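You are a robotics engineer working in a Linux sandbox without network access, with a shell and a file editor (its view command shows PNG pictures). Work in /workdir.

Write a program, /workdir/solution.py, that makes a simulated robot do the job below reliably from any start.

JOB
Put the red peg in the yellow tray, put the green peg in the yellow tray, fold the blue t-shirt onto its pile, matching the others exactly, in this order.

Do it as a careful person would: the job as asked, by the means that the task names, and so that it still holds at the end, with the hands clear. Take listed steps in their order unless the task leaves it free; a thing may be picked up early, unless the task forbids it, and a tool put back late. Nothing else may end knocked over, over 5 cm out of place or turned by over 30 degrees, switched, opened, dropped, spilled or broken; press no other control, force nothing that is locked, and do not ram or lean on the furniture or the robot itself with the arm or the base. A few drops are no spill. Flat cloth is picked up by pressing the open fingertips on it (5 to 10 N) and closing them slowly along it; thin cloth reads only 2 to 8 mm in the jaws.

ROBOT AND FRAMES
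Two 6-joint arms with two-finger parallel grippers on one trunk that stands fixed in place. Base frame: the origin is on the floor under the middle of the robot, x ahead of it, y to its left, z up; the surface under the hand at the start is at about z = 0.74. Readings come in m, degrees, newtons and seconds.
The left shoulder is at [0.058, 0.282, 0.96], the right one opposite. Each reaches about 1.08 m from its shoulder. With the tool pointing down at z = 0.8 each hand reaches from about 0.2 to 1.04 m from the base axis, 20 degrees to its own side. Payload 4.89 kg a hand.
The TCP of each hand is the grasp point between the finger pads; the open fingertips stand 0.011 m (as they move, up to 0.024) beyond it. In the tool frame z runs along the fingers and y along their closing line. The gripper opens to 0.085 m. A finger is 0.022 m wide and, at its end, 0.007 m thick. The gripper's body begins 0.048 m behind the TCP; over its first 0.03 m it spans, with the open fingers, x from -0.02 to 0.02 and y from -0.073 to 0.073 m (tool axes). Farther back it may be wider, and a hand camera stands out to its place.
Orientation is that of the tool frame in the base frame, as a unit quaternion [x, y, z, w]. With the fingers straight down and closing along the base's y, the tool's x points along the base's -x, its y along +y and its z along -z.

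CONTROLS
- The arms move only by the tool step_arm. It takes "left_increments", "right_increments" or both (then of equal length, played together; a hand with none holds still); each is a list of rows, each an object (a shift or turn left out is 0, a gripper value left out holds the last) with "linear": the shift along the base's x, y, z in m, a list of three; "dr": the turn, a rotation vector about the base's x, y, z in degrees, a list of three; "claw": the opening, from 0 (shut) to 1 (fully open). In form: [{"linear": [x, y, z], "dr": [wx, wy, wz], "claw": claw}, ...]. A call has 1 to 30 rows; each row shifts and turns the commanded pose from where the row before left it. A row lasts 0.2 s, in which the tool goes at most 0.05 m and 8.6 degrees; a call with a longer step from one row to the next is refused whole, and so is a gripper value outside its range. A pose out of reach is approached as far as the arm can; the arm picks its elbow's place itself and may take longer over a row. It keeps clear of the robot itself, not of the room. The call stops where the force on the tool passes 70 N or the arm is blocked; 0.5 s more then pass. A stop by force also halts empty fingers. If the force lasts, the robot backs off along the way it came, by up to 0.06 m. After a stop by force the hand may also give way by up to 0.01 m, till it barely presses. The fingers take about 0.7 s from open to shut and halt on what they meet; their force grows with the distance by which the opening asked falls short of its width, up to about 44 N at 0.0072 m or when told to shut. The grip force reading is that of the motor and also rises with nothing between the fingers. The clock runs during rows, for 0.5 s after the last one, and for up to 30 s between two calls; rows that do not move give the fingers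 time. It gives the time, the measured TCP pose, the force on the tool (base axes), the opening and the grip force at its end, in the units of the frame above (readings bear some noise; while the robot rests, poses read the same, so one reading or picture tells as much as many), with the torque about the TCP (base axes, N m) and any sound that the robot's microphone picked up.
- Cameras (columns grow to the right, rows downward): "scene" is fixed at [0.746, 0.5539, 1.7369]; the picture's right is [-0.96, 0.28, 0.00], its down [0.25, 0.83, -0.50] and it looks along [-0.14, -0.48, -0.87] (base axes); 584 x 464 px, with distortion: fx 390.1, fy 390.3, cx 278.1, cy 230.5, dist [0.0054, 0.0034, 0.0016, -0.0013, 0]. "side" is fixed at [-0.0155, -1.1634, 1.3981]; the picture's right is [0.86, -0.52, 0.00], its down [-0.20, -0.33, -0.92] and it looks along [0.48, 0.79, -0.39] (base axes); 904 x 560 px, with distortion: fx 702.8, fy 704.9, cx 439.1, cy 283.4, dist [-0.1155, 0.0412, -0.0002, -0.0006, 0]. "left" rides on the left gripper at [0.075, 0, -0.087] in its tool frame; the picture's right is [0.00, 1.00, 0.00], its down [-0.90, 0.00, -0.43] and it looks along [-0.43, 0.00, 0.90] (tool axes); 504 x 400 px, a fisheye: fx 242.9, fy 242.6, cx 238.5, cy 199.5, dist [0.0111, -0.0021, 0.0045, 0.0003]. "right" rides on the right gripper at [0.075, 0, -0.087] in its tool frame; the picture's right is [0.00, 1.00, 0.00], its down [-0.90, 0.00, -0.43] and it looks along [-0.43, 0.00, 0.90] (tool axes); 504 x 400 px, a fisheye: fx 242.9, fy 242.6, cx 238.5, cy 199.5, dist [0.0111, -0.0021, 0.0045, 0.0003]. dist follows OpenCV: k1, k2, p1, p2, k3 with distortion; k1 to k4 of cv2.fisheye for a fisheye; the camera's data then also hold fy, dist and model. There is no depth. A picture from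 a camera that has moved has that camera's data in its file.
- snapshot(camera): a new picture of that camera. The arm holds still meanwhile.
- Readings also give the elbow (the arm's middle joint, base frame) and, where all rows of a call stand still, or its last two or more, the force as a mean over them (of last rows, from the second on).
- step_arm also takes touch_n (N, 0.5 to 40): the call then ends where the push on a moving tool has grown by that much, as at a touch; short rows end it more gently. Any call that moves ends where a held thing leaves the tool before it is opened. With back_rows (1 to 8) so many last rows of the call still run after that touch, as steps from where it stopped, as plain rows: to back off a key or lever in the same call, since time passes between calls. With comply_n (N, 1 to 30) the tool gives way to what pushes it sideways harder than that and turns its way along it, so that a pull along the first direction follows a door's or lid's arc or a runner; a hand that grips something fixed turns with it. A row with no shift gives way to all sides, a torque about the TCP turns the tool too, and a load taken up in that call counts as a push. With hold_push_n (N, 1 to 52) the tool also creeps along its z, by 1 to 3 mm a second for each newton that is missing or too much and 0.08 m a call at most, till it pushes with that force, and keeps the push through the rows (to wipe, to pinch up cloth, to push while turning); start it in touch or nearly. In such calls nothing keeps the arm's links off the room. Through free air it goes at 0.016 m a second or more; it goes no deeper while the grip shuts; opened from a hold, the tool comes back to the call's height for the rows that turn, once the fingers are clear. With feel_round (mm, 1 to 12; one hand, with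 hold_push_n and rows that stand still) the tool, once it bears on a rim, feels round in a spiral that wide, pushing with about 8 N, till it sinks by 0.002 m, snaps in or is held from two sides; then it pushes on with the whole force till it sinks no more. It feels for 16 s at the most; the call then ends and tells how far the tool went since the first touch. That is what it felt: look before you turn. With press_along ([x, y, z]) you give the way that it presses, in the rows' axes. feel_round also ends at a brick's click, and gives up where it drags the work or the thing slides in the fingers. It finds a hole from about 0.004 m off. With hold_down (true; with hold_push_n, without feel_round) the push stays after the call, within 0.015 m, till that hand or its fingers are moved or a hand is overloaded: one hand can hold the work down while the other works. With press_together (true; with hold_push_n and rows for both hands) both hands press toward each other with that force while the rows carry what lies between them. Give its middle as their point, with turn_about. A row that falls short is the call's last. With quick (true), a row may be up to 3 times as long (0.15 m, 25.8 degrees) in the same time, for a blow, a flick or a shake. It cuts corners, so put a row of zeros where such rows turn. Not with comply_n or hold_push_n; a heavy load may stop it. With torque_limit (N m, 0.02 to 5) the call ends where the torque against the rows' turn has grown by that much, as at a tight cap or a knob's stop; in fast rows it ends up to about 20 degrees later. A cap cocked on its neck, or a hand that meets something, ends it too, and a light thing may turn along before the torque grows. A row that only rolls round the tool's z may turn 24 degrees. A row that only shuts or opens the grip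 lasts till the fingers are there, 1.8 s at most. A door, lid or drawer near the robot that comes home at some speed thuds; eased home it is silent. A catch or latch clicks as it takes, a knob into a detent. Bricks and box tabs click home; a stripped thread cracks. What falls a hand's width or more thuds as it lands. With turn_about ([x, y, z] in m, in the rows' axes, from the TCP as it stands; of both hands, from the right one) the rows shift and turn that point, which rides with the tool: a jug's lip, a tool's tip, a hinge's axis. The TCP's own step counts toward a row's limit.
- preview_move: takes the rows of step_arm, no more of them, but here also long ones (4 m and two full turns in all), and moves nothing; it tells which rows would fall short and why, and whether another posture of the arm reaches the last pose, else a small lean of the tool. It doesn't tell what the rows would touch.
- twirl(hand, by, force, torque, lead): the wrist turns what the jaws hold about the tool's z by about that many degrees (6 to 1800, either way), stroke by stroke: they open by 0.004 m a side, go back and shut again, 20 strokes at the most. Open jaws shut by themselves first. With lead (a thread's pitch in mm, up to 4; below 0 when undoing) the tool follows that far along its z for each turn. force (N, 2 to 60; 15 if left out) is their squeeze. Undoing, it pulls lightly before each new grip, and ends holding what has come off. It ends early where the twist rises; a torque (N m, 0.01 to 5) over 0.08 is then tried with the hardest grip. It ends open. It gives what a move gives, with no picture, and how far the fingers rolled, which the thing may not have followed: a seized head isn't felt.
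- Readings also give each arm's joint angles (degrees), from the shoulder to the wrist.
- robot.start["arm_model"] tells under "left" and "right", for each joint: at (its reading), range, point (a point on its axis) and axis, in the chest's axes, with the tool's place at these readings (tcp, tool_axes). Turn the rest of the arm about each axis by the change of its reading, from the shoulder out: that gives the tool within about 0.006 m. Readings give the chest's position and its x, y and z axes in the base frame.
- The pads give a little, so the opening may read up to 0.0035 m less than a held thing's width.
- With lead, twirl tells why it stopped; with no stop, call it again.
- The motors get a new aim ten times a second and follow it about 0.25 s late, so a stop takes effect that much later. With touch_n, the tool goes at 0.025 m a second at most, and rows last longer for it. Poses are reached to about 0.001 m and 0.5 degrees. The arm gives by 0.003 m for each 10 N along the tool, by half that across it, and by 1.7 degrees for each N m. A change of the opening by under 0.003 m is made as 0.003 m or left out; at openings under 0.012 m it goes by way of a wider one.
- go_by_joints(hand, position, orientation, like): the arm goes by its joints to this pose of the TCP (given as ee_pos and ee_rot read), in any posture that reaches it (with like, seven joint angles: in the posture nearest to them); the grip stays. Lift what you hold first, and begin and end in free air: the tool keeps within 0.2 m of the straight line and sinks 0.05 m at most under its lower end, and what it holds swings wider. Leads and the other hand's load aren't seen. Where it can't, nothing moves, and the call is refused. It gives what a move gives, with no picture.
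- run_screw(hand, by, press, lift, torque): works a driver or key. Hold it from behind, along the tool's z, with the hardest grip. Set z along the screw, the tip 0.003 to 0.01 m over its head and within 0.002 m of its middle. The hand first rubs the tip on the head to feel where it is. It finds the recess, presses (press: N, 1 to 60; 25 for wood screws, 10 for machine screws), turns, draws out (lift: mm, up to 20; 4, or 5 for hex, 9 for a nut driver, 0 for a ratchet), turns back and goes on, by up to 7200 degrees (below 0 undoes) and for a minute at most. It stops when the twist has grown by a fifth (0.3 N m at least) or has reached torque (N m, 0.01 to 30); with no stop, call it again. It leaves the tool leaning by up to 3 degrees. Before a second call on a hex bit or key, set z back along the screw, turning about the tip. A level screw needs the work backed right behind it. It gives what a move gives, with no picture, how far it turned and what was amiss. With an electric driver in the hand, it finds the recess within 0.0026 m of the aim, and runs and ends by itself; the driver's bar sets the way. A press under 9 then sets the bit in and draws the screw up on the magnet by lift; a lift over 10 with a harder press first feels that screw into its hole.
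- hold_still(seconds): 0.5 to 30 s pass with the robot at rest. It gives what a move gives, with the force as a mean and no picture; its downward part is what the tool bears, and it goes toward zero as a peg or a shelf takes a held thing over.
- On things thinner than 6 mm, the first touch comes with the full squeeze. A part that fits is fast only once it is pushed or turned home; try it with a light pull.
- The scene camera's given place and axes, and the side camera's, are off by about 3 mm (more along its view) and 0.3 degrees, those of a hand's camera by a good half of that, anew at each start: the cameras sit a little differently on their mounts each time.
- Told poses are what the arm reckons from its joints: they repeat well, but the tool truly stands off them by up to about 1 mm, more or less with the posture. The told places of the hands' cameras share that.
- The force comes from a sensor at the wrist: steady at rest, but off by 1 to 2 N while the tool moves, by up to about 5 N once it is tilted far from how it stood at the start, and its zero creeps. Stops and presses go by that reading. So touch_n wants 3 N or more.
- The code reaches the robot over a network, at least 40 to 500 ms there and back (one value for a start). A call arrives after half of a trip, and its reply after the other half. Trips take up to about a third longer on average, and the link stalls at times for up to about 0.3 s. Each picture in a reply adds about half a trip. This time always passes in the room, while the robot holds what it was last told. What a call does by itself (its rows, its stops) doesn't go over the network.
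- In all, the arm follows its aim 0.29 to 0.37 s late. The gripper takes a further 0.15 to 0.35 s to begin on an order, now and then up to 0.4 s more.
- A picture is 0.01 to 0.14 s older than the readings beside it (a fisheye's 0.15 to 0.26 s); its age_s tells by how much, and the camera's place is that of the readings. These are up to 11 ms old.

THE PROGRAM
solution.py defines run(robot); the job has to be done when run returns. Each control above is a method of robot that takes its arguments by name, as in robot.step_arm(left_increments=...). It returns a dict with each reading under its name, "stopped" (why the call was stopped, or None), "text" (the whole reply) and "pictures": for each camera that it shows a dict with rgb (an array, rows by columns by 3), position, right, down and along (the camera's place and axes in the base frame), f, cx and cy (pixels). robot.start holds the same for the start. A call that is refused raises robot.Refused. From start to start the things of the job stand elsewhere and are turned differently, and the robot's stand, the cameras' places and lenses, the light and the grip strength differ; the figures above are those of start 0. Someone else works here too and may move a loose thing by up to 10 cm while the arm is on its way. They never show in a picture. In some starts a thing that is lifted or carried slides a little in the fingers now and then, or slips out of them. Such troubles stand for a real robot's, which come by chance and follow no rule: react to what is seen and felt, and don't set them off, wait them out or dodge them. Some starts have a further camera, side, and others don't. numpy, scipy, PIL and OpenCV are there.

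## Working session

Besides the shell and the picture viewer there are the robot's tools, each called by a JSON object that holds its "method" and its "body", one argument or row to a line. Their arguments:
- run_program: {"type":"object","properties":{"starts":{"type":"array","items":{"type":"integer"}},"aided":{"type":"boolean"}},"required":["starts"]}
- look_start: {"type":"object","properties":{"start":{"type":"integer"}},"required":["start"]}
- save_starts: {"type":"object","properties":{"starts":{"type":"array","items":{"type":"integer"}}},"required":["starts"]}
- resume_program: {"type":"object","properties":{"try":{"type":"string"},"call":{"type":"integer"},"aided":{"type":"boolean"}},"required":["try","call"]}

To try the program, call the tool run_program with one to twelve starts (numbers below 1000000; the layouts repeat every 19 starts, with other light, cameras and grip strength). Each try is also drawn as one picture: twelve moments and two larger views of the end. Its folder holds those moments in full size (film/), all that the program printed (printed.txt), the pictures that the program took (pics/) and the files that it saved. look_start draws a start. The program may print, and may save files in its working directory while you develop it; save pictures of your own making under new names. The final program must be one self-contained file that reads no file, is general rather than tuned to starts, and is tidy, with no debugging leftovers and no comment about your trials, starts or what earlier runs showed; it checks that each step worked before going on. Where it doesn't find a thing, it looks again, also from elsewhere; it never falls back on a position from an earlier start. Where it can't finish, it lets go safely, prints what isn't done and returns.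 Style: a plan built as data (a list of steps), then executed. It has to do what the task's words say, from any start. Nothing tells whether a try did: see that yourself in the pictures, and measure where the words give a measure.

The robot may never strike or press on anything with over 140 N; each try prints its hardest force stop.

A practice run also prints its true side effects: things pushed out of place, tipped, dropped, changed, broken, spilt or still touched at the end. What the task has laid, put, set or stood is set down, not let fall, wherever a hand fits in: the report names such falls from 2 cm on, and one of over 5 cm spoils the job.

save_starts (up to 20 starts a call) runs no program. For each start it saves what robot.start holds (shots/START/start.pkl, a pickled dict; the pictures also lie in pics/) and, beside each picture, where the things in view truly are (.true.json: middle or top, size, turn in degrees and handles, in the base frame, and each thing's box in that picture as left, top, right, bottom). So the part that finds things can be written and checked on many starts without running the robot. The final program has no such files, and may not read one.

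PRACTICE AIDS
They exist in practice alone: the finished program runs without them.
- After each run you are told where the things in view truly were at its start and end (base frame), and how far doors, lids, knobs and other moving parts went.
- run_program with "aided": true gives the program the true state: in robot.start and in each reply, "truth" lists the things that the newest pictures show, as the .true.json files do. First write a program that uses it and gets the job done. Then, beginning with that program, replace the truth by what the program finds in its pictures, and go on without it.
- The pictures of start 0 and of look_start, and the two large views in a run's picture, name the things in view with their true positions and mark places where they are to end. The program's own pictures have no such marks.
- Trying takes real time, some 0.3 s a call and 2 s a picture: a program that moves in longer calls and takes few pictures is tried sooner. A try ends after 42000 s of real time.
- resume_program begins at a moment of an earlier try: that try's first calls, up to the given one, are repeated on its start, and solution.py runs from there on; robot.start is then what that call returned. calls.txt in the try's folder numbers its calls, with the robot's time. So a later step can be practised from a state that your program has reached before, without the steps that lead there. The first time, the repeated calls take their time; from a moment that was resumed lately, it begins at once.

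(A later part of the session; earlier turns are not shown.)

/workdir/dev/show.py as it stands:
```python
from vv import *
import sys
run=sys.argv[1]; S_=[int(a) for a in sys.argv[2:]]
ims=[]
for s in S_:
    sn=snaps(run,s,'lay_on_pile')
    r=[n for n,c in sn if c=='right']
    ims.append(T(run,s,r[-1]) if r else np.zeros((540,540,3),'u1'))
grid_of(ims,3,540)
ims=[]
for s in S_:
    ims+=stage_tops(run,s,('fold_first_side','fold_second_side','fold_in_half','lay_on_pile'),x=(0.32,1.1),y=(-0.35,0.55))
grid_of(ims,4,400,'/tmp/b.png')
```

```bash
cd /workdir; cat dev/e13.py; grep -v '     T ' runs/018_start17/log.txt | cut -c1-260; cat runs/018_start17/printed.txt | head -30; ls runs/018_start17
```

```text
V = dict(open=0.045)
STARTS = {0.5833: 0, 0.5542: 1, 0.6604: 2, 0.6826: 3, 0.614: 4, 0.5296: 5, 0.5288: 6, 0.4187: 7, 0.6126: 8, 0.6709: 9, 0.5623: 10, 0.5207: 11, 0.6293: 12, 0.6236: 13, 0.6528: 14, 0.6049: 15, 0.6354: 16, 0.6657: 17, 0.5907: 18}
def run(robot):
    job = Job(robot); k = STARTS.get(robot.start['left_ee_pos'][0]); arms = job.arms
    if 'DRY' in globals(): DRY_SURVEY(job); DEV['stage'] = 'spread_shirt'
    else: survey(job)
    shirt = look_at_shirt(job); neck, fit = shirt.collar(TO_CUFF, TO_CUFF)
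    paths = dict(left=pinch("left", neck.point(-0.068, 0.215), neck.heading), right=pinch("right", neck.point(-0.035, -0.143), neck.heading))
    def over(rise): return {h: p[0]._replace(pos=p[0].pos + [0, 0, rise]) for h, p in paths.items()}
    carry(job, over(0.08), over(0.04)); carry(job, over(0.014), over(0.005), over(0.0))
    mode = {9: 'C', 10: 'C', 14: 'B', 0: 'B', 13: 'D', 5: 'E'}[k]
    def shut(h):
        p = paths[h][-1].pos
        if mode == 'B': return [Aim(claw=claw(0.001))]
        if mode == 'E': return [Aim(p + [0, 0, 0.0003 * (i % 2)], claw=claw(0.0005)) for i in range(5)]
        return [Aim(p + [0, 0, 0.0003 * (i % 2)], claw=0.0) for i in range(5)]
    def again(h, gap):
        p = paths[h][-1].pos
        return [Aim(p + [0, 0, 0.008]), Aim(p + [0, 0, 0.009], claw=claw(gap)), Aim(p + [0, 0, 0.008]), Aim(p), Aim(p + [0, 0, 0.0003])]
    if mode == 'D':
        arms.move({h: [Aim(paths[h][-1].pos + [0, 0, 0.0003 * (i % 2)], claw=claw(0.007)) for i in range(3)] + again(h, 0.028) + shut(h) for h in HANDS})
    else:
        arms.move({h: shut(h) for h in HANDS})
    arms.move({h: again(h, 0.02) + shut(h) for h in HANDS})
1 [overview<search<survey] t=2.7 rows=8 wall=6 stop=None | l [0.569, 0.251, 1.329] F [0.6, -0.5, 0.7] w 0.085 ff 0.1 | r [0.569, -0.33, 1.331] F [0.4, -0.5, -0.3] w 0.085 ff 0.1
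2 snap left
3 snap right
survey [ 0.29   1.052  0.742 -0.85 ] Box([0.7762, -0.4413], -90.0, [0.1325, 0.1225]) Box([0.5122, -0.4456], 2.1, [0.3511, 0.2787])
4 [overview<search<put_peg_in_tray] t=5.8 rows=1 wall=4 stop=None | l [0.569, 0.251, 1.329] F [0.6, -0.3, 0.9] w 0.085 ff 0.0 | r [0.57, -0.33, 1.33] F [0.5, -0.1, -0.4] w 0.085 ff 0.0
5 snap left
6 snap right
7 [aim_at_peg<take_peg<put_peg_in_tray] t=12.5 rows=18 wall=13 stop=None | l [0.569, 0.251, 1.33] F [0.0, -0.7, 1.2] w 0.085 ff 0.0 | r [0.524, 0.403, 0.911] F [0.9, -0.6, 0.2] w 0.085 ff 0.0
8 snap right
   peg red Box([0.5252, 0.4018], 40.3, [0.0705, 0.0233]) -> Box([0.5256, 0.3994], 39.6, [0.0779, 0.0223])
9 [take_peg<put_peg_in_tray] t=14.8 rows=2 wall=4 stop=None | l [0.569, 0.25, 1.33] F [0.2, -0.8, 0.8] w 0.085 ff 0.1 | r [0.523, 0.399, 0.814] F [1.0, -0.1, 0.2] w 0.046 ff 0.0
10 [take_peg<put_peg_in_tray] t=17.8 rows=1 wall=8 stop=None | l [0.569, 0.25, 1.33] F [0.1, -0.5, 0.6] w 0.085 ff 0.1 | r [0.523, 0.399, 0.77] F [0.6, -0.1, 0.1] w 0.046 ff 0.1
11 [take_peg<put_peg_in_tray] t=20.5 rows=1 wall=8 stop=None | l [0.569, 0.25, 1.33] F [-0.4, -0.3, 0.9] w 0.085 ff 0.0 | r [0.523, 0.399, 0.77] F [0.7, -0.5, 0.5] w 0.0175 ff 44.5
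12 [carry_peg<lay_peg_in_tray<put_peg_in_tray] t=27.2 rows=28 wall=19 stop=None | l [0.569, 0.25, 1.33] F [-0.6, -0.2, 0.7] w 0.085 ff 0.0 | r [0.793, -0.301, 0.844] F [0.3, 0.6, -0.6] w 0.0172 ff 44.8
13 [tray_in_place<lay_peg_in_tray<put_peg_in_tray] t=29.6 rows=6 wall=7 stop=None | l [0.569, 0.25, 1.33] F [-0.2, -0.2, 0.5] w 0.085 ff 0.1 | r [0.838, -0.441, 0.813] F [0.3, 0.1, -0.3] w 0.0172 ff 44.8
14 snap right
   tray Box([0.7762, -0.4413], -90.0, [0.1325, 0.1225]) -> [(Box([0.7772, -0.4392], -90.0, [0.132, 0.11]), np.float64(1.0))]
15 [carry_peg<put_peg_down<lay_peg_in_tray] t=32.4 rows=4 wall=7 stop=None | l [0.569, 0.25, 1.33] F [-0.3, 0.0, 0.7] w 0.085 ff 0.1 | r [0.774, -0.465, 0.812] F [0.6, 0.2, -0.8] w 0.0172 ff 44.8
16 [put_peg_down<lay_peg_in_tray<put_peg_in_tray] t=35.4 rows=1 wall=9 stop=stopped in row 1 (right hand): the force on the tool changed by as much as was asked; the commanded pose now lies on the row's line, as far along as the tool got | l [0.569, 0.25, 1.33
   SHORT 0.003 right joints allow a turn about the tool's z of: [190.0, -160.0]
17 [let_go<put_peg_down<lay_peg_in_tray] t=37.3 rows=1 wall=4 stop=None | l [0.569, 0.25, 1.33] F [-0.2, -0.3, 0.6] w 0.085 ff 0.1 | r [0.773, -0.465, 0.774] F [0.2, 0.5, 0.5] w 0.0296 ff 0.1
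18 [let_go<put_peg_down<lay_peg_in_tray] t=40.0 rows=4 wall=5 stop=None | l [0.569, 0.25, 1.33] F [-0.1, -0.5, 1.1] w 0.085 ff 0.1 | r [0.762, -0.466, 0.93] F [0.1, -0.2, -1.0] w 0.085 ff 0.1
19 [overview<search<put_peg_in_tray] t=43.2 rows=10 wall=8 stop=None | l [0.57, 0.25, 1.33] F [0.4, -0.5, 0.5] w 0.085 ff 0.1 | r [0.57, -0.331, 1.329] F [0.6, -0.6, -0.6] w 0.085 ff 0.0
20 snap left
21 snap right
22 [overview<search<put_peg_in_tray] t=46.1 rows=1 wall=3 stop=None | l [0.57, 0.25, 1.33] F [-0.3, -0.2, 0.7] w 0.085 ff 0.0 | r [0.57, -0.33, 1.33] F [0.6, -0.6, -0.3] w 0.085 ff 0.0
23 snap left
24 snap right
25 [aim_at_peg<take_peg<put_peg_in_tray] t=50.9 rows=9 wall=7 stop=None | l [0.636, 0.356, 0.91] F [0.2, -0.1, 1.1] w 0.085 ff 0.1 | r [0.57, -0.33, 1.33] F [0.4, -0.5, 0.2] w 0.085 ff 0.1
26 snap left
   peg green Box([0.6356, 0.3558], -42.8, [0.0636, 0.0183]) -> Box([0.6376, 0.3551], -41.9, [0.0735, 0.021])
27 [take_peg<put_peg_in_tray] t=53.5 rows=3 wall=5 stop=None | l [0.638, 0.356, 0.812] F [0.2, -0.3, 1.3] w 0.0464 ff 0.0 | r [0.57, -0.33, 1.33] F [0.1, -0.7, -0.2] w 0.085 ff 0.1
28 [take_peg<put_peg_in_tray] t=56.5 rows=1 wall=7 stop=None | l [0.638, 0.356, 0.766] F [-0.2, -0.2, 1.3] w 0.0464 ff 0.0 | r [0.57, -0.33, 1.33] F [-0.1, -0.6, 0.0] w 0.085 ff 0.1
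29 [take_peg<put_peg_in_tray] t=58.5 rows=1 wall=7 stop=None | l [0.638, 0.356, 0.766] F [-0.4, -0.1, 1.4] w 0.0175 ff 44.4 | r [0.57, -0.33, 1.33] F [-0.1, -0.7, 0.1] w 0.085 ff 0.0
   spot [ 0.74999987 -0.15      ] 21.370625863590835
30 [carry_peg<put_peg_down<pass_peg_on] t=63.6 rows=19 wall=30 stop=None | l [0.75, -0.15, 0.794] F [-0.4, -0.7, 1.1] w 0.0175 ff 45.1 | r [0.57, -0.331, 1.33] F [0.0, -0.1, -0.4] w 0.085 ff 0.1
31 [put_peg_down<pass_peg_on<put_peg_in_tray] t=66.0 rows=1 wall=10 stop=None | l [0.75, -0.15, 0.766] F [-0.8, 0.2, 4.9] w 0.0175 ff 44.8 | r [0.57, -0.33, 1.33] F [0.1, 0.0, -0.5] w 0.085 ff 0.1
32 [let_go<put_peg_down<pass_peg_on] t=67.8 rows=1 wall=6 stop=None | l [0.75, -0.15, 0.764] F [-0.1, -0.6, 0.3] w 0.0293 ff 0.0 | r [0.57, -0.33, 1.33] F [0.0, 0.2, -0.4] w 0.085 ff 0.0
33 [let_go<put_peg_down<pass_peg_on] t=70.0 rows=5 wall=6 stop=None | l [0.75, -0.15, 0.929] F [-0.2, 0.6, 1.0] w 0.0846 ff 0.0 | r [0.57, -0.33, 1.33] F [0.2, 0.1, -0.2] w 0.085 ff 0.1
34 [overview<search<put_peg_in_tray] t=73.8 rows=13 wall=10 stop=None | l [0.57, 0.25, 1.329] F [0.0, -0.6, 0.6] w 0.0846 ff 0.1 | r [0.57, -0.33, 1.33] F [0.2, 0.2, 0.1] w 0.085 ff 0.1
35 snap left
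36 snap right
37 [aim_at_peg<take_peg<put_peg_in_tray] t=78.5 rows=10 wall=9 stop=None | l [0.57, 0.251, 1.329] F [-0.1, -0.7, 1.0] w 0.0846 ff 0.1 | r [0.744, -0.153, 0.91] F [0.4, -0.1, -0.3] w 0.085 ff 0.0
38 snap right
   peg green Box([0.7428, -0.1528], 22.4, [0.0654, 0.019]) -> Box([0.7478, -0.1528], 23.2, [0.0752, 0.0211])
39 [take_peg<put_peg_in_tray] t=81.0 rows=3 wall=5 stop=None | l [0.57, 0.251, 1.329] F [0.0, -0.6, 1.0] w 0.0846 ff 0.1 | r [0.748, -0.154, 0.812] F [0.4, 0.0, 0.7] w 0.0464 ff 0.1
40 [take_peg<put_peg_in_tray] t=84.0 rows=1 wall=7 stop=None | l [0.57, 0.251, 1.329] F [0.4, -0.4, 1.0] w 0.0846 ff 0.0 | r [0.748, -0.154, 0.767] F [0.0, 0.7, 0.1] w 0.0464 ff 0.1
41 [take_peg<put_peg_in_tray] t=86.9 rows=1 wall=9 stop=None | l [0.57, 0.251, 1.329] F [0.1, -0.3, 1.0] w 0.0846 ff 0.1 | r [0.748, -0.154, 0.767] F [0.1, 0.7, 0.2] w 0.0 ff 36.3
42 [let_go<take_peg<put_peg_in_tray] t=88.8 rows=1 wall=6 stop=None | l [0.57, 0.251, 1.329] F [0.1, -0.7, 0.8] w 0.0846 ff 0.0 | r [0.748, -0.154, 0.767] F [-0.1, 0.6, 0.1] w 0.046 ff 0.0
43 [let_go<take_peg<put_peg_in_tray] t=91.1 rows=5 wall=6 stop=None | l [0.57, 0.251, 1.329] F [0.3, -0.6, 1.0] w 0.0846 ff 0.1 | r [0.749, -0.154, 0.93] F [0.3, -0.3, -1.0] w 0.085 ff 0.0
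44 [overview<search<put_peg_in_tray] t=94.3 rows=10 wall=9 stop=None | l [0.57, 0.25, 1.329] F [0.9, -0.8, 1.5] w 0.0846 ff 0.0 | r [0.57, -0.33, 1.329] F [0.0, 0.6, -0.2] w 0.085 ff 0.0
45 snap left
46 snap right
47 [aim_at_peg<take_peg<put_peg_in_tray] t=99.3 rows=11 wall=10 stop=None | l [0.57, 0.251, 1.329] F [-0.5, -0.7, 0.9] w 0.0846 ff 0.1 | r [0.807, -0.134, 0.91] F [0.8, 0.2, 0.5] w 0.085 ff 0.0
48 snap right
   peg green Box([0.8076, -0.1344], 20.7, [0.0655, 0.0169]) -> Box([0.8122, -0.1336], 23.1, [0.0752, 0.021])
49 [take_peg<put_peg_in_tray] t=101.9 rows=3 wall=6 stop=None | l [0.57, 0.251, 1.329] F [0.2, 0.0, 1.0] w 0.0846 ff 0.1 | r [0.813, -0.134, 0.812] F [0.6, 0.0, 0.8] w 0.046 ff 0.1
50 [take_peg<put_peg_in_tray] t=104.8 rows=1 wall=9 stop=None | l [0.57, 0.251, 1.329] F [0.2, -0.3, 1.0] w 0.0846 ff 0.0 | r [0.812, -0.134, 0.767] F [0.4, 0.0, 0.0] w 0.046 ff 0.0
51 [take_peg<put_peg_in_tray] t=107.0 rows=1 wall=8 stop=None | l [0.57, 0.251, 1.329] F [0.2, -0.7, 0.8] w 0.0846 ff 0.1 | r [0.812, -0.134, 0.767] F [0.4, 0.1, 0.2] w 0.0172 ff 44.7
52 [carry_peg<lay_peg_in_tray<put_peg_in_tray] t=109.8 rows=8 wall=12 stop=None | l [0.57, 0.25, 1.33] F [-0.1, -0.5, 1.2] w 0.0846 ff 0.1 | r [0.797, -0.303, 0.81] F [0.2, 0.4, 0.0] w 0.0172 ff 44.5
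53 [tray_in_place<lay_peg_in_tray<put_peg_in_tray] t=112.0 rows=5 wall=9 stop=None | l [0.57, 0.25, 1.33] F [-0.2, -0.3, 0.5] w 0.0846 ff 0.1 | r [0.843, -0.443, 0.809] F [0.5, 0.2, 0.7] w 0.0172 ff 45.1
54 snap right
   tray Box([0.7775, -0.4425], -90.0, [0.13, 0.12]) -> [(Box([0.7785, -0.4405], -90.0, [0.132, 0.11]), np.float64(1.0))]
55 [carry_peg<put_peg_down<lay_peg_in_tray] t=114.7 rows=4 wall=10 stop=None | l [0.57, 0.251, 1.329] F [0.0, -0.3, 0.9] w 0.0846 ff 0.0 | r [0.778, -0.419, 0.809] F [0.1, -0.2, 0.3] w 0.0172 ff 44.9
56 [put_peg_down<lay_peg_in_tray<put_peg_in_tray] t=117.8 rows=1 wall=14 stop=stopped in row 1 (right hand): the force on the tool changed by as much as was asked; the commanded pose now lies on the row's line, as far along as the tool got | l [0.57, 0.251, 1.
   SHORT 0.002 right joints allow a turn about the tool's z of: [180.0, -160.0]
57 [let_go<put_peg_down<lay_peg_in_tray] t=119.8 rows=1 wall=8 stop=None | l [0.57, 0.251, 1.329] F [0.0, -0.7, 1.0] w 0.0846 ff 0.0 | r [0.778, -0.419, 0.771] F [0.5, 0.0, 0.0] w 0.0289 ff 0.0
58 [let_go<put_peg_down<lay_peg_in_tray] t=122.7 rows=5 wall=9 stop=None | l [0.57, 0.251, 1.329] F [-0.2, -0.5, 1.7] w 0.0846 ff 0.0 | r [0.778, -0.418, 0.93] F [0.6, 0.2, -0.3] w 0.085 ff 0.0
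59 [overview<search<put_peg_in_tray] t=125.8 rows=10 wall=10 stop=None | l [0.57, 0.25, 1.331] F [-0.1, -0.4, 0.4] w 0.0846 ff 0.0 | r [0.569, -0.331, 1.33] F [0.8, 0.3, -0.3] w 0.085 ff 0.0
60 snap left
61 snap right
STAGE spread_shirt
62 [overview<look_at_shirt<spread_shirt] t=129.0 rows=2 wall=6 stop=None | l [0.6, 0.3, 1.331] F [0.5, -0.8, 0.7] w 0.0846 ff 0.1 | r [0.6, -0.28, 1.33] F [0.2, 0.1, 0.2] w 0.085 ff 0.1
63 snap left
64 snap right
65 snap side
   heap [ 0.624 -0.045] -1.7 0.56
   grip left [0.562 0.172 0.762] [-2.  0.  0.]
   grip right [ 0.585 -0.186  0.762] [-2.  0.  0.]
66 [carry<take_cloth<spread_shirt] t=135.2 rows=12 wall=13 stop=None | l [0.562, 0.172, 0.803] F [0.3, -0.3, 1.2] w 0.0402 ff 0.0 | r [0.584, -0.187, 0.802] F [0.3, 0.1, 0.3] w 0.0406 ff 0.0
67 [carry<take_cloth<spread_shirt] t=137.1 rows=3 wall=46 stop=None | l [0.563, 0.172, 0.765] F [-0.3, -0.3, 4.5] w 0.0402 ff 0.2 | r [0.585, -0.187, 0.764] F [1.3, -0.7, 3.5] w 0.0406 ff 0.3
68 [take_cloth<spread_shirt] t=146.1 rows=7 wall=595 stop=None | l [0.563, 0.172, 0.768] F [-0.3, -2.9, 1.1] w 0.0035 ff 7.9 | r [0.585, -0.186, 0.767] F [0.5, 2.4, 0.0] w 0.0035 ff 44.5
69 [take_cloth<spread_shirt] t=153.7 rows=5 wall=799 stop=None | l [0.563, 0.172, 0.766] F [0.5, -2.2, 6.2] w 0.0027 ff 15.5 | r [0.585, -0.187, 0.768] F [0.7, 0.9, 0.7] w 0.0031 ff 44.7
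70 [carry<spread_shirt] t=160.8 rows=31 wall=481 stop=None | l [0.779, 0.228, 1.026] F [-0.5, -1.1, 1.2] w 0.0027 ff 15.5 | r [0.821, -0.079, 1.055] F [0.5, 0.8, -0.2] w 0.0027 ff 44.5
71 [carry<spread_shirt] t=162.2 rows=31 wall=79 stop=None | l [0.81, 0.232, 0.993] F [-0.5, -0.1, 1.5] w 0.0027 ff 15.9 | r [0.852, -0.077, 1.022] F [-0.3, 0.6, -0.2] w 0.0027 ff 44.5
72 [release<spread_shirt] t=164.6 rows=3 wall=94 stop=None | l [0.81, 0.232, 0.992] F [-0.1, -0.7, 1.8] w 0.0027 ff 16.0 | r [0.822, -0.086, 1.09] F [0.9, 0.7, -0.4] w 0.0402 ff 0.0
73 [spread_shirt] t=167.4 rows=8 wall=68 stop=None | l [0.81, 0.232, 0.992] F [-0.4, -1.2, 1.6] w 0.0027 ff 15.6 | r [0.496, 0.036, 1.081] F [0.0, 0.2, 0.4] w 0.085 ff 0.2
74 snap right
75 snap side
   grip right [0.403 0.213 0.762] [6. 0. 0.]
76 [carry<take_cloth<spread_shirt] t=171.7 rows=8 wall=76 stop=None | l [0.81, 0.232, 0.992] F [0.0, -1.3, 1.6] w 0.0027 ff 15.5 | r [0.403, 0.212, 0.804] F [-0.2, 0.0, 0.4] w 0.0406 ff 0.1
77 [carry<take_cloth<spread_shirt] t=173.5 rows=3 wall=48 stop=None | l [0.81, 0.232, 0.992] F [0.2, -0.9, 2.0] w 0.0027 ff 15.2 | r [0.403, 0.212, 0.764] F [-0.4, 0.4, 2.8] w 0.0406 ff 1.4
78 [take_cloth<spread_shirt] t=181.8 rows=7 wall=312 stop=None | l [0.81, 0.232, 0.992] F [0.3, -1.1, 1.9] w 0.0027 ff 15.7 | r [0.403, 0.211, 0.768] F [0.3, -0.2, 0.4] w 0.0039 ff 11.2
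79 [carry<hang_and_lay<spread_shirt] t=187.2 rows=21 wall=336 stop=None | l [0.954, 0.359, 1.327] F [-1.6, -1.6, 0.5] w 0.0027 ff 14.3 | r [0.953, -0.176, 1.325] F [-0.4, 0.7, -0.5] w 0.0035 ff 10.9
80 [pull_taut<hang_and_lay<spread_shirt] t=189.0 rows=3 wall=84 stop=None | l [0.955, 0.36, 1.327] F [-1.5, -1.5, 0.3] w 0.0027 ff 14.9 | r [0.953, -0.176, 1.325] F [-0.5, 0.6, -0.1] w 0.0035 ff 11.2
81 [pull_taut<hang_and_lay<spread_shirt] t=193.6 rows=18 wall=175 stop=stopped in row 18 (right hand): the force on the tool changed by as much as was asked; the commanded pose now lies on the row's line, as far along as the tool got | l [0.954, 0.359, 1.326] 
   SHORT 0.008 right joints allow a turn about the tool's z of: [260.0, -90.0]
82 [pull_taut<hang_and_lay<spread_shirt] t=195.2 rows=2 wall=69 stop=None | l [0.954, 0.359, 1.326] F [-1.4, -3.0, 0.4] w 0.0027 ff 14.8 | r [0.954, -0.236, 1.324] F [0.2, 1.9, 0.2] w 0.0035 ff 10.7
   taut 0.53 -> 0.59 of 0.6
83 snap side
84 snap scene
85 [carry<hang_and_lay<spread_shirt] t=202.4 rows=23 wall=338 stop=None | l [0.37, 0.36, 0.773] F [1.1, -1.5, 2.2] w 0.0027 ff 14.8 | r [0.37, -0.227, 0.772] F [1.4, 1.4, 1.0] w 0.0035 ff 10.9
86 [release<hang_and_lay<spread_shirt] t=205.0 rows=3 wall=158 stop=None | l [0.369, 0.36, 0.841] F [0.8, -1.1, 0.4] w 0.0398 ff 0.0 | r [0.369, -0.228, 0.842] F [0.3, 0.0, -0.1] w 0.0398 ff 0.0
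STAGE fold_first_side
87 [overview<look_at_shirt<fold_first_side] t=208.7 rows=12 wall=21 stop=None | l [0.599, 0.301, 1.331] F [-0.3, -0.6, 0.8] w 0.0846 ff 0.2 | r [0.6, -0.281, 1.33] F [0.8, 0.1, 0.5] w 0.085 ff 0.0
88 snap left
89 snap right
90 snap side
   flat [0.582 0.408] 87.4 0.94 side 87.6 [-0.65 -0.24] 0.308
   grip left [0.732 0.363 0.762] [88.  0.  0.]
   grip right [ 0.71  -0.224  0.762] [88.  0.  0.]
91 [carry<take_cloth<fold_first_side] t=214.5 rows=12 wall=14 stop=None | l [0.732, 0.365, 0.804] F [0.7, 0.2, 1.2] w 0.0402 ff 0.1 | r [0.71, -0.224, 0.804] F [0.6, 0.2, 1.0] w 0.0406 ff 0.0
92 [carry<take_cloth<fold_first_side] t=216.3 rows=3 wall=41 stop=None | l [0.732, 0.364, 0.765] F [0.4, -0.9, 3.0] w 0.0402 ff 0.2 | r [0.71, -0.224, 0.764] F [0.6, 0.2, 1.8] w 0.0406 ff 0.2
93 [take_cloth<fold_first_side] t=225.3 rows=7 wall=770 stop=None | l [0.732, 0.364, 0.768] F [-0.2, -0.5, 1.3] w 0.0035 ff 12.5 | r [0.71, -0.224, 0.768] F [0.7, 0.5, 0.1] w 0.0035 ff 44.9
94 [carry<hang_and_lay<fold_first_side] t=229.9 rows=15 wall=481 stop=None | l [0.964, 0.397, 1.283] F [-0.9, -1.0, 0.9] w 0.0035 ff 11.5 | r [0.962, -0.175, 1.281] F [-0.6, 1.0, -0.6] w 0.0035 ff 44.4
95 [pull_taut<hang_and_lay<fold_first_side] t=231.6 rows=3 wall=85 stop=None | l [0.964, 0.397, 1.283] F [-0.6, -0.8, 0.6] w 0.0035 ff 11.8 | r [0.962, -0.175, 1.281] F [-0.6, 0.9, -0.3] w 0.0035 ff 45.1
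96 [pull_taut<hang_and_lay<fold_first_side] t=236.1 rows=15 wall=113 stop=stopped in row 15 (right hand): the force on the tool changed by as much as was asked; the commanded pose now lies on the row's line, as far along as the tool got | l [0.964, 0.396, 1.28
   SHORT 0.002 right joints allow a turn about the tool's z of: [260.0, -90.0]
97 [pull_taut<hang_and_lay<fold_first_side] t=237.7 rows=2 wall=36 stop=None | l [0.964, 0.396, 1.283] F [-0.8, -3.3, 0.7] w 0.0035 ff 11.8 | r [0.962, -0.231, 1.281] F [0.4, 3.6, -0.2] w 0.0035 ff 44.6
   taut 0.567 -> 0.623 of 0.625
98 snap side
99 snap scene
100 [carry<hang_and_lay<fold_first_side] t=244.4 rows=20 wall=223 stop=None | l [0.421, 0.396, 0.775] F [0.6, -2.1, 2.0] w 0.0035 ff 12.0 | r [0.421, -0.223, 0.775] F [1.0, 2.2, 0.2] w 0.0031 ff 44.9
101 [release<hang_and_lay<fold_first_side] t=246.8 rows=3 wall=145 stop=None | l [0.415, 0.397, 0.844] F [-0.9, -0.4, 1.4] w 0.0406 ff 0.1 | r [0.414, -0.224, 0.844] F [0.5, 1.0, -0.6] w 0.0406 ff 0.0
STAGE fold_second_side
102 [overview<look_at_shirt<fold_second_side] t=250.2 rows=11 wall=11 stop=None | l [0.599, 0.3, 1.33] F [-0.1, -1.1, 0.9] w 0.085 ff 0.0 | r [0.599, -0.28, 1.331] F [0.5, 0.5, -0.1] w 0.085 ff 0.0
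103 snap left
104 snap right
105 snap side
   one side [0.552 0.427] 89.5 0.94 fold 88.9 [ 0.001 -0.133] sleeve [-0.157 -0.178] corner [-0.63  -0.072] 0.264 edge [0.004, 0.002, -0.001, 0.001, 0.001]
   grip left [0.874 0.262 0.762] [89.  0.  0.]
   grip right [ 0.759 -0.208  0.762] [89.  0.  0.]
106 [carry<take_cloth<fold_second_side] t=256.4 rows=13 wall=18 stop=None | l [0.875, 0.263, 0.803] F [0.7, -0.2, 1.2] w 0.0406 ff 0.1 | r [0.759, -0.208, 0.803] F [0.0, 0.8, 0.5] w 0.0406 ff 0.2
107 [carry<take_cloth<fold_second_side] t=258.3 rows=3 wall=38 stop=None | l [0.875, 0.263, 0.765] F [-0.3, -0.4, 5.1] w 0.041 ff 0.8 | r [0.759, -0.208, 0.764] F [0.2, 0.3, 3.4] w 0.0406 ff 0.2
108 [take_cloth<fold_second_side] t=266.5 rows=7 wall=328 stop=None | l [0.875, 0.263, 0.767] F [0.3, -0.5, 1.1] w 0.0035 ff 9.5 | r [0.759, -0.208, 0.767] F [0.0, 0.3, -0.5] w 0.0027 ff 9.1
109 [take_cloth<fold_second_side] t=274.3 rows=5 wall=358 stop=None | l [0.876, 0.263, 0.766] F [-0.3, -0.6, 6.9] w 0.0035 ff 11.4 | r [0.76, -0.208, 0.766] F [-0.6, 0.5, 4.0] w 0.0031 ff 44.3
110 [carry<fold_second_side] t=278.3 rows=14 wall=129 stop=None | l [0.541, 0.269, 0.782] F [0.4, -0.4, 2.1] w 0.0035 ff 12.0 | r [0.637, -0.206, 0.784] F [0.1, 0.2, 0.2] w 0.0031 ff 43.7
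111 snap side
112 [release<fold_second_side] t=281.5 rows=3 wall=99 stop=None | l [0.532, 0.27, 0.85] F [-1.2, -0.5, 0.7] w 0.0398 ff 0.0 | r [0.628, -0.206, 0.852] F [0.0, 1.0, -0.1] w 0.0406 ff 0.0
STAGE fold_in_half
113 [overview<look_at_shirt<fold_in_half] t=285.1 rows=11 wall=35 stop=None | l [0.6, 0.3, 1.33] F [-0.4, -1.3, 1.6] w 0.085 ff 0.0 | r [0.599, -0.28, 1.331] F [0.2, 0.5, -0.3] w 0.085 ff 0.0
114 snap left
115 snap right
116 snap side
   strip [0.564 0.42 ] 89.8 0.93 [88.7, 89.7] [-0.  0.] widths [[-0.136, 0.138], [-0.135, 0.136], [-0.135, 0.134], [-0.135, 0.135], [-0.127, 0.132]]
   grip left [0.691 0.396 0.762] [ -31.    4. -121.]
      left corner [-0.009 -0.134] start [-0.042 -0.115] hem -0.654 crease -0.352
   grip right [0.435 0.397 0.762] [ 29.   6. -19.]
      right corner [-0.01   0.136] start [-0.043  0.117] hem -0.654 crease -0.352
117 [carry<take_cloth<fold_in_half] t=292.4 rows=19 wall=18 stop=None | l [0.693, 0.396, 0.802] F [-0.1, 0.1, 0.6] w 0.0452 ff 0.2 | r [0.434, 0.396, 0.803] F [-0.3, 0.2, 0.4] w 0.0452 ff 0.1
118 [carry<take_cloth<fold_in_half] t=294.1 rows=3 wall=45 stop=None | l [0.693, 0.395, 0.764] F [-0.9, -0.1, 4.6] w 0.0452 ff 0.8 | r [0.434, 0.396, 0.764] F [-0.2, 1.1, 2.9] w 0.0456 ff 0.8
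119 [take_cloth<fold_in_half] t=302.1 rows=7 wall=308 stop=None | l [0.686, 0.385, 0.768] F [-0.8, -0.8, 2.1] w 0.0059 ff 19.0 | r [0.44, 0.386, 0.768] F [0.1, 0.4, 0.6] w 0.0047 ff 44.2
120 [carry<fold_in_half] t=306.9 rows=18 wall=171 stop=None | l [0.686, 0.029, 1.05] F [1.1, -0.7, -0.8] w 0.0047 ff 45.0 | r [0.43, 0.023, 1.048] F [0.6, 0.5, 0.0] w 0.0043 ff 45.6
121 snap side
122 [pull_taut<fold_in_half] t=309.4 rows=3 wall=59 stop=None | l [0.686, 0.029, 1.05] F [0.8, -0.2, -0.4] w 0.0047 ff 44.4 | r [0.43, 0.024, 1.048] F [0.5, 0.4, 0.0] w 0.0043 ff 44.3
123 [pull_taut<fold_in_half] t=311.6 rows=5 wall=69 stop=None | l [0.686, 0.029, 1.05] F [0.2, -0.2, -0.4] w 0.0047 ff 44.7 | r [0.411, 0.024, 1.049] F [1.5, 0.1, -0.1] w 0.0043 ff 44.6
124 [pull_taut<fold_in_half] t=313.2 rows=2 wall=48 stop=None | l [0.686, 0.029, 1.05] F [0.2, -0.2, -0.6] w 0.0047 ff 44.4 | r [0.411, 0.024, 1.048] F [1.6, 0.0, -0.4] w 0.0043 ff 44.2
   taut 0.233 -> 0.253 of 0.253
125 snap side
126 [carry<fold_in_half] t=318.1 rows=14 wall=154 stop=None | l [0.68, -0.247, 0.784] F [0.4, -1.0, 1.7] w 0.0047 ff 44.4 | r [0.429, -0.244, 0.784] F [1.5, 0.7, 1.6] w 0.0043 ff 44.7
127 snap side
128 snap scene
129 [release<fold_in_half] t=322.1 rows=3 wall=152 stop=None | l [0.666, -0.231, 0.853] F [0.2, -0.2, 0.8] w 0.0402 ff 0.1 | r [0.429, -0.243, 0.853] F [-0.1, -0.4, -0.4] w 0.0406 ff 0.0
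STAGE slide_bundle
   slide 0.0
STAGE bring_pile_near
   push 0.0
STAGE lay_on_pile
130 [overview<look_at_shirt<see_bundle] t=326.2 rows=15 wall=14 stop=None | l [0.6, 0.3, 1.33] F [0.1, 0.0, 1.1] w 0.085 ff 0.1 | r [0.598, -0.281, 1.33] F [0.6, 0.4, 0.5] w 0.085 ff 0.1
131 snap left
132 snap right
133 snap side
   bundle [0.557 0.051] -90.8 hem [0.284 0.003] lengths [[0.001, 0.325], [-0.001, 0.335], [-0.003, 0.339], [0.0, 0.342], [0.001, 0.318]] widths [[-0.137, 0.142], [-0.143, 0.141], [-0.141, 0.138]]
   neck by print [0.348 0.001]
   pile Box([0.5122, -0.4456], 2.1, [0.3511, 0.2787]) -> None
   grip left [ 0.668 -0.215  0.763] [ -91.   11. -134.]
   grip right [ 0.433 -0.214  0.762] [-91.   7.  -1.]
134 [carry<take_cloth<lay_on_pile] t=333.1 rows=16 wall=12 stop=None | l [0.668, -0.214, 0.805] F [-0.3, 0.0, -0.3] w 0.0554 ff 0.0 | r [0.432, -0.215, 0.803] F [0.1, 0.5, -0.5] w 0.0554 ff 0.0
135 [carry<take_cloth<lay_on_pile] t=334.9 rows=3 wall=31 stop=None | l [0.669, -0.214, 0.768] F [0.3, -0.3, 6.3] w 0.0558 ff 1.3 | r [0.433, -0.214, 0.764] F [-0.2, 0.5, 3.2] w 0.0558 ff 0.6
136 [take_cloth<lay_on_pile] t=339.6 rows=9 wall=246 stop=None | l [0.654, -0.213, 0.775] F [0.2, 0.1, 4.2] w 0.0101 ff 43.0 | r [0.448, -0.215, 0.772] F [1.1, 0.0, 4.8] w 0.007 ff 39.1
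137 snap side
138 [carry<lay_on_pile] t=343.8 rows=11 wall=166 stop=None | l [0.651, -0.04, 1.14] F [-0.4, -0.2, 0.7] w 0.0097 ff 41.3 | r [0.455, -0.038, 1.139] F [1.3, 0.7, -0.9] w 0.007 ff 38.2
139 snap side
140 [pull_taut<lay_on_pile] t=346.4 rows=3 wall=67 stop=None | l [0.651, -0.04, 1.14] F [-0.5, -0.6, 0.5] w 0.0097 ff 41.2 | r [0.455, -0.039, 1.139] F [0.9, 0.4, -1.3] w 0.007 ff 38.1
141 [pull_taut<lay_on_pile] t=348.8 rows=7 wall=75 stop=stopped in row 7 (right hand): the force on the tool changed by as much as was asked; the commanded pose now lies on the row's line, as far along as the tool got | l [0.649, -0.041, 1.139] F [-2.8, -0.3, 
   SHORT 0.009 right joints allow a turn about the tool's z of: [50.0, -290.0]
142 [pull_taut<lay_on_pile] t=350.3 rows=2 wall=48 stop=None | l [0.649, -0.041, 1.139] F [-2.6, 0.2, 0.4] w 0.0097 ff 41.0 | r [0.439, -0.039, 1.14] F [3.2, 0.9, -0.8] w 0.007 ff 38.3
   taut 0.191 -> 0.206 of 0.216
143 [carry<lay_on_pile] t=354.5 rows=15 wall=152 stop=None | l [0.328, -0.347, 1.119] F [-0.2, -2.1, 0.0] w 0.0094 ff 38.1 | r [0.335, -0.553, 1.116] F [0.3, 2.1, -0.8] w 0.0066 ff 36.1
144 snap scene
145 snap side
146 [carry<lay_on_pile] t=359.9 rows=13 wall=146 stop=None | l [0.59, -0.331, 0.822] F [-2.8, -1.2, 2.4] w 0.009 ff 38.7 | r [0.598, -0.548, 0.819] F [-0.5, 1.5, 2.5] w 0.0062 ff 36.0
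147 snap scene
148 snap side
149 [release<lay_on_pile] t=364.0 rows=3 wall=89 stop=None | l [0.559, -0.304, 0.882] F [-1.4, 0.4, 0.0] w 0.0503 ff 0.0 | r [0.579, -0.56, 0.881] F [0.1, 0.6, 0.0] w 0.0503 ff 0.1
150 [look_at_pile<lay_on_pile] t=367.6 rows=12 wall=8 stop=None | l [0.551, 0.2, 1.15] F [0.4, -1.2, 0.8] w 0.085 ff 0.0 | r [0.562, -0.444, 1.139] F [-0.1, 0.0, -0.3] w 0.085 ff 0.1
151 snap right
152 snap scene
153 snap side
   on pile Box([0.5122, -0.4456], 2.1, [0.3511, 0.2787]) [-0.18 -0.14] [0.181 0.151] neck [0.168 0.005]
STAGE put_pile_back
calls.txt
film
film.png
log.txt
pics
printed.txt
solution.py
```

```bash
cd /workdir/dev; python3 show.py 018 0 17 10 9 14 12; cd ..; for s in 0 17 10 9 14 12; do echo == $s; grep -E 'heap|flat|one side|strip|bundle \[|neck by|on pile|pile Box|taut|slide|push' runs/018_start$s/log.txt | grep -v '^[0-9]' | cut -c1-300; done; for s in 9 10 14 0 13 5; do echo == $s; grep -E '^[0-9]+ \[' runs/019_start$s/log.txt | tail -3 | cut -c1-250; done
```

```text
== 0
   heap [0.737 0.005] 10.4 0.53
   taut 0.53 -> 0.592 of 0.6
   flat [0.565 0.391] 87.0 0.87 side 86.4 [-0.65  -0.236] 0.3
   taut 0.566 -> 0.624 of 0.625
   one side [0.543 0.42 ] 89.7 0.95 fold 90.0 [-0.001 -0.135] sleeve [-0.167 -0.174] corner [-0.634 -0.063] 0.264 edge [0.001, -0.002, 0.001, 0.001, 0.001]
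   strip [0.561 0.411] 89.6 0.94 [91.0, 90.0] [-0.    -0.005] widths [[-0.137, 0.129], [-0.134, 0.133], [-0.133, 0.136], [-0.139, 0.133], [-0.13, 0.134]]
STAGE slide_bundle
   slide 0.0
   push 0.0
   bundle [0.559 0.047] -89.3 hem [ 0.289 -0.002] lengths [[0.005, 0.316], [-0.001, 0.336], [-0.004, 0.338], [0.0, 0.337], [0.005, 0.336]] widths [[-0.138, 0.141], [-0.152, 0.15], [-0.143, 0.148]]
   neck by print [0.346 0.005]
   pile Box([0.5095, -0.4473], 1.1, [0.3538, 0.2804]) -> None
   on pile Box([0.5095, -0.4473], 1.1, [0.3538, 0.2804]) [-0.176 -0.148] [0.197 0.163] neck [0.172 0.015]
== 17
   heap [ 0.624 -0.045] -1.7 0.56
   taut 0.53 -> 0.59 of 0.6
   flat [0.582 0.408] 87.4 0.94 side 87.6 [-0.65 -0.24] 0.308
   taut 0.567 -> 0.623 of 0.625
   one side [0.552 0.427] 89.5 0.94 fold 88.9 [ 0.001 -0.133] sleeve [-0.157 -0.178] corner [-0.63  -0.072] 0.264 edge [0.004, 0.002, -0.001, 0.001, 0.001]
   strip [0.564 0.42 ] 89.8 0.93 [88.7, 89.7] [-0.  0.] widths [[-0.136, 0.138], [-0.135, 0.136], [-0.135, 0.134], [-0.135, 0.135], [-0.127, 0.132]]
   taut 0.233 -> 0.253 of 0.253
STAGE slide_bundle
   slide 0.0
   push 0.0
   bundle [0.557 0.051] -90.8 hem [0.284 0.003] lengths [[0.001, 0.325], [-0.001, 0.335], [-0.003, 0.339], [0.0, 0.342], [0.001, 0.318]] widths [[-0.137, 0.142], [-0.143, 0.141], [-0.141, 0.138]]
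   neck by print [0.348 0.001]
   pile Box([0.5122, -0.4456], 2.1, [0.3511, 0.2787]) -> None
   taut 0.191 -> 0.206 of 0.216
   on pile Box([0.5122, -0.4456], 2.1, [0.3511, 0.2787]) [-0.18 -0.14] [0.181 0.151] neck [0.168 0.005]
== 10
   heap [ 0.703 -0.05 ] -0.4 0.55
   taut 0.53 -> 0.557 of 0.6
   flat [0.567 0.418] 88.4 0.93 side 88.2 [-0.637 -0.238] 0.298
   taut 0.554 -> 0.615 of 0.625
   one side [0.557 0.439] 88.1 0.95 fold 88.9 [-0.002 -0.142] sleeve [-0.169 -0.174] corner [-0.626 -0.069] 0.262 edge [0.002, 0.0, 0.0, 0.004, -0.004]
   strip [0.569 0.435] 89.0 0.93 [89.0, 90.0] [-0.    -0.008] widths [[-0.145, 0.136], [-0.139, 0.138], [-0.14, 0.139], [-0.136, 0.14], [-0.135, 0.129]]
   taut 0.232 -> 0.252 of 0.252
STAGE slide_bundle
   slide 0.0
   push 0.0
   bundle [0.558 0.072] -87.5 hem [ 0.282 -0.015] lengths [[0.006, 0.316], [-0.001, 0.342], [-0.002, 0.343], [0.001, 0.345], [0.001, 0.32]] widths [[-0.143, 0.146], [-0.151, 0.154], [-0.152, 0.142]]
   neck by print [ 0.346 -0.021]
   pile Box([0.5647, -0.4281], 2.0, [0.3513, 0.2781]) -> None
   taut 0.207 -> 0.218 of 0.232
   on pile Box([0.5647, -0.4281], 2.0, [0.3513, 0.2781]) [-0.196 -0.163] [0.191 0.153] neck [ 0.178 -0.025]
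== 9
   heap [ 0.707 -0.079] 2.2 0.53
   taut 0.53 -> 0.549 of 0.6
   flat [0.564 0.384] 90.8 0.93 side 88.4 [-0.657 -0.216] 0.313
   taut 0.571 -> 0.625 of 0.625
   one side [0.552 0.403] 87.7 0.93 fold 89.4 [-0.004 -0.141] sleeve [-0.173 -0.185] corner [-0.639 -0.061] 0.263 edge [0.004, 0.0, 0.001, 0.0, 0.001]
   strip [0.565 0.397] 87.6 0.95 [89.3, 90.0] [-0.    -0.005] widths [[-0.137, 0.14], [-0.137, 0.139], [-0.138, 0.14], [-0.137, 0.137], [-0.13, 0.134]]
   taut 0.219 -> 0.239 of 0.239
STAGE slide_bundle
   slide 0.0
   push 0.0
   bundle [0.554 0.031] -89.8 hem [ 0.287 -0.   ] lengths [[0.003, 0.322], [-0.002, 0.354], [-0.003, 0.344], [0.002, 0.358], [0.005, 0.329]] widths [[-0.145, 0.139], [-0.146, 0.145], [-0.148, 0.144]]
   neck by print [ 0.346 -0.003]
   pile Box([0.554, -0.5237], 3.2, [0.3508, 0.2764]) -> Box([0.5546, -0.5237], 3.3, [0.3518, 0.2778])
   taut 0.207 -> 0.226 of 0.232
   on pile Box([0.5546, -0.5237], 3.3, [0.3518, 0.2778]) [-0.182 -0.15 ] [0.183 0.154] neck [ 0.163 -0.001]
== 14
   heap [ 0.821 -0.2  ] -0.2 0.53
   taut 0.53 -> 0.561 of 0.6
   flat [0.636 0.391] 88.0 0.92 side 88.8 [-0.648 -0.24 ] 0.296
   taut 0.566 -> 0.625 of 0.625
   one side [0.604 0.404] 90.9 0.92 fold 90.0 [ 0.002 -0.139] sleeve [-0.158 -0.177] corner [-0.629 -0.066] 0.269 edge [0.006, 0.003, 0.001, 0.003, 0.001]
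   strip [0.626 0.397] 92.0 0.9 [90.0, 91.4] [ 0.    -0.009] widths [[-0.138, 0.139], [-0.136, 0.138], [-0.137, 0.135], [-0.13, 0.136], [-0.131, 0.128]]
STAGE slide_bundle
   slide 0.06
   bundle [0.621 0.032] -90.0 hem [0.294 0.004] lengths [[0.002, 0.323], [-0.003, 0.346], [-0.003, 0.341], [0.002, 0.351], [0.009, 0.328]] widths [[-0.137, 0.142], [-0.139, 0.14], [-0.134, 0.137]]
   neck by print [ 0.351 -0.006]
   push 0.08
   bundle [0.624 0.111] -91.0 hem [0.298 0.006] lengths [[-0.004, 0.33], [-0.003, 0.358], [-0.002, 0.352], [0.004, 0.363], [0.005, 0.337]] widths [[-0.135, 0.139], [-0.14, 0.139], [-0.138, 0.141]]
   neck by print [ 0.348 -0.007]
   pile Box([0.6578, -0.501], 1.1, [0.352, 0.2783]) -> Box([0.6544, -0.502], 3.9, [0.3511, 0.2782])
   taut 0.195 -> 0.203 of 0.22
   on pile Box([0.6544, -0.502], 3.9, [0.3511, 0.2782]) [-0.185 -0.141] [0.178 0.159] neck [0.162 0.005]
   on pile Box([0.6544, -0.581], 3.9, [0.3511, 0.2782]) [-0.184 -0.139] [0.178 0.159] neck [0.163 0.006]
== 12
   heap [ 0.673 -0.046] 0.4 0.54
   taut 0.53 -> 0.557 of 0.6
   flat [0.577 0.402] 87.8 0.92 side 86.4 [-0.649 -0.231] 0.306
   taut 0.564 -> 0.625 of 0.625
   one side [0.552 0.419] 88.6 0.92 fold 90.5 [-0.005 -0.144] sleeve [-0.176 -0.178] corner [-0.641 -0.073] 0.267 edge [-0.001, 0.0, 0.001, 0.0, 0.001]
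   strip [0.565 0.413] 89.2 0.9 [90.6, 91.7] [-0.   -0.01] widths [[-0.137, 0.134], [-0.137, 0.137], [-0.137, 0.137], [-0.134, 0.133], [-0.138, 0.131]]
   taut 0.228 -> 0.248 of 0.248
STAGE slide_bundle
   slide 0.0
   push 0.0
   bundle [0.578 0.053] -89.6 hem [ 0.298 -0.011] lengths [[0.008, 0.319], [0.0, 0.338], [-0.006, 0.348], [0.001, 0.348], [0.006, 0.335]] widths [[-0.154, 0.133], [-0.152, 0.155], [-0.155, 0.149]]
   neck by print [ 0.343 -0.017]
   pile Box([0.5037, -0.4513], 0.0, [0.3525, 0.2775]) -> None
   taut 0.224 -> 0.239 of 0.249
   on pile Box([0.5037, -0.4513], 0.0, [0.3525, 0.2775]) [-0.179 -0.154] [0.192 0.165] neck [ 0.164 -0.013]
== 9
9 [carry] t=11.4 rows=3 wall=27 stop=None | l [0.632, 0.134, 0.764] F [-1.1, 0.9, 4.8] w 0.0456 ff 0.9 | r [0.678, -0.222, 0.764] F [-0.1, -0.6, 7.0] w 0.0456 ff 0.1
10 [] t=13.7 rows=5 wall=103 stop=None | l [0.631, 0.133, 0.766] F [0.7, -1.4, 4.3] w 0.0031 ff 20.8 | r [0.678, -0.221, 0.766] F [0.0, 2.0, 6.8] w 0.0048 ff 21.0
11 [] t=17.2 rows=10 wall=176 stop=None | l [0.631, 0.134, 0.766] F [-0.5, -0.2, 5.1] w 0.0025 ff 21.2 | r [0.679, -0.222, 0.766] F [0.2, 1.4, 4.6] w 0.0039 ff 20.6
== 10
9 [carry] t=10.0 rows=3 wall=25 stop=None | l [0.636, 0.167, 0.764] F [-0.5, 0.9, 5.7] w 0.0456 ff 1.1 | r [0.667, -0.191, 0.764] F [-0.7, 0.2, 6.4] w 0.0456 ff 0.0
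10 [] t=12.7 rows=5 wall=115 stop=None | l [0.635, 0.166, 0.766] F [0.5, -2.4, 4.6] w 0.0041 ff 10.3 | r [0.667, -0.19, 0.767] F [-1.8, 2.0, 6.4] w 0.0032 ff 28.3
11 [] t=20.7 rows=10 wall=403 stop=None | l [0.636, 0.167, 0.766] F [-0.5, -0.1, 5.2] w 0.0028 ff 5.0 | r [0.667, -0.19, 0.767] F [1.5, 1.8, 5.8] w 0.0041 ff 29.0
== 14
12 [carry] t=13.7 rows=3 wall=27 stop=None | l [0.753, 0.015, 0.764] F [-0.9, 0.3, 5.7] w 0.0455 ff 1.1 | r [0.785, -0.342, 0.764] F [-0.9, 0.0, 4.6] w 0.0455 ff 1.1
13 [] t=19.4 rows=1 wall=292 stop=None | l [0.754, 0.014, 0.766] F [-0.5, -1.6, 9.2] w 0.0045 ff 7.0 | r [0.786, -0.342, 0.767] F [-0.8, 3.0, 8.7] w 0.006 ff 9.1
14 [] t=26.2 rows=6 wall=287 stop=None | l [0.754, 0.015, 0.767] F [0.6, -1.5, 4.3] w 0.004 ff 5.1 | r [0.786, -0.342, 0.767] F [-0.6, 0.8, 4.9] w 0.0032 ff 3.2
== 0
9 [carry] t=9.9 rows=3 wall=26 stop=None | l [0.635, 0.201, 0.765] F [-1.5, 0.3, 8.2] w 0.0456 ff 0.5 | r [0.727, -0.147, 0.764] F [-0.4, 0.3, 7.1] w 0.0452 ff 0.3
10 [] t=15.7 rows=1 wall=269 stop=None | l [0.636, 0.201, 0.767] F [0.2, -1.7, 13.1] w 0.0032 ff 33.8 | r [0.728, -0.146, 0.767] F [1.1, 3.1, 9.9] w 0.0048 ff 11.0
11 [] t=22.7 rows=6 wall=302 stop=None | l [0.636, 0.201, 0.767] F [-1.0, -1.1, 7.2] w 0.0032 ff 43.5 | r [0.728, -0.147, 0.767] F [1.1, 0.1, 6.2] w 0.0024 ff 7.9
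== 13
9 [carry] t=13.0 rows=3 wall=28 stop=None | l [0.632, 0.022, 0.764] F [-1.0, 0.2, 6.5] w 0.0455 ff 0.2 | r [0.647, -0.337, 0.764] F [-0.6, 0.2, 6.0] w 0.0455 ff 0.0
10 [] t=18.8 rows=13 wall=291 stop=None | l [0.631, 0.022, 0.766] F [0.5, -2.0, 4.6] w 0.0035 ff 27.0 | r [0.648, -0.337, 0.767] F [0.6, 2.8, 5.2] w 0.004 ff 27.3
11 [] t=26.8 rows=10 wall=387 stop=None | l [0.631, 0.022, 0.766] F [-0.4, -1.1, 5.2] w 0.0035 ff 27.2 | r [0.647, -0.336, 0.767] F [0.3, 1.6, 5.2] w 0.0015 ff 1.4
== 5
9 [carry] t=10.0 rows=3 wall=25 stop=None | l [0.568, 0.148, 0.764] F [-1.5, 1.0, 6.8] w 0.0456 ff 0.8 | r [0.631, -0.205, 0.764] F [-1.1, -1.0, 7.0] w 0.0456 ff 0.9
10 [] t=12.6 rows=5 wall=106 stop=None | l [0.568, 0.148, 0.766] F [-0.2, -2.4, 7.6] w 0.0045 ff 11.9 | r [0.631, -0.204, 0.766] F [-1.3, 1.0, 8.0] w 0.0035 ff 22.2
11 [] t=20.7 rows=10 wall=365 stop=None | l [0.569, 0.148, 0.766] F [1.3, -0.9, 4.7] w 0.004 ff 4.9 | r [0.631, -0.205, 0.766] F [-0.2, 0.6, 6.6] w 0.004 ff 6.2
```

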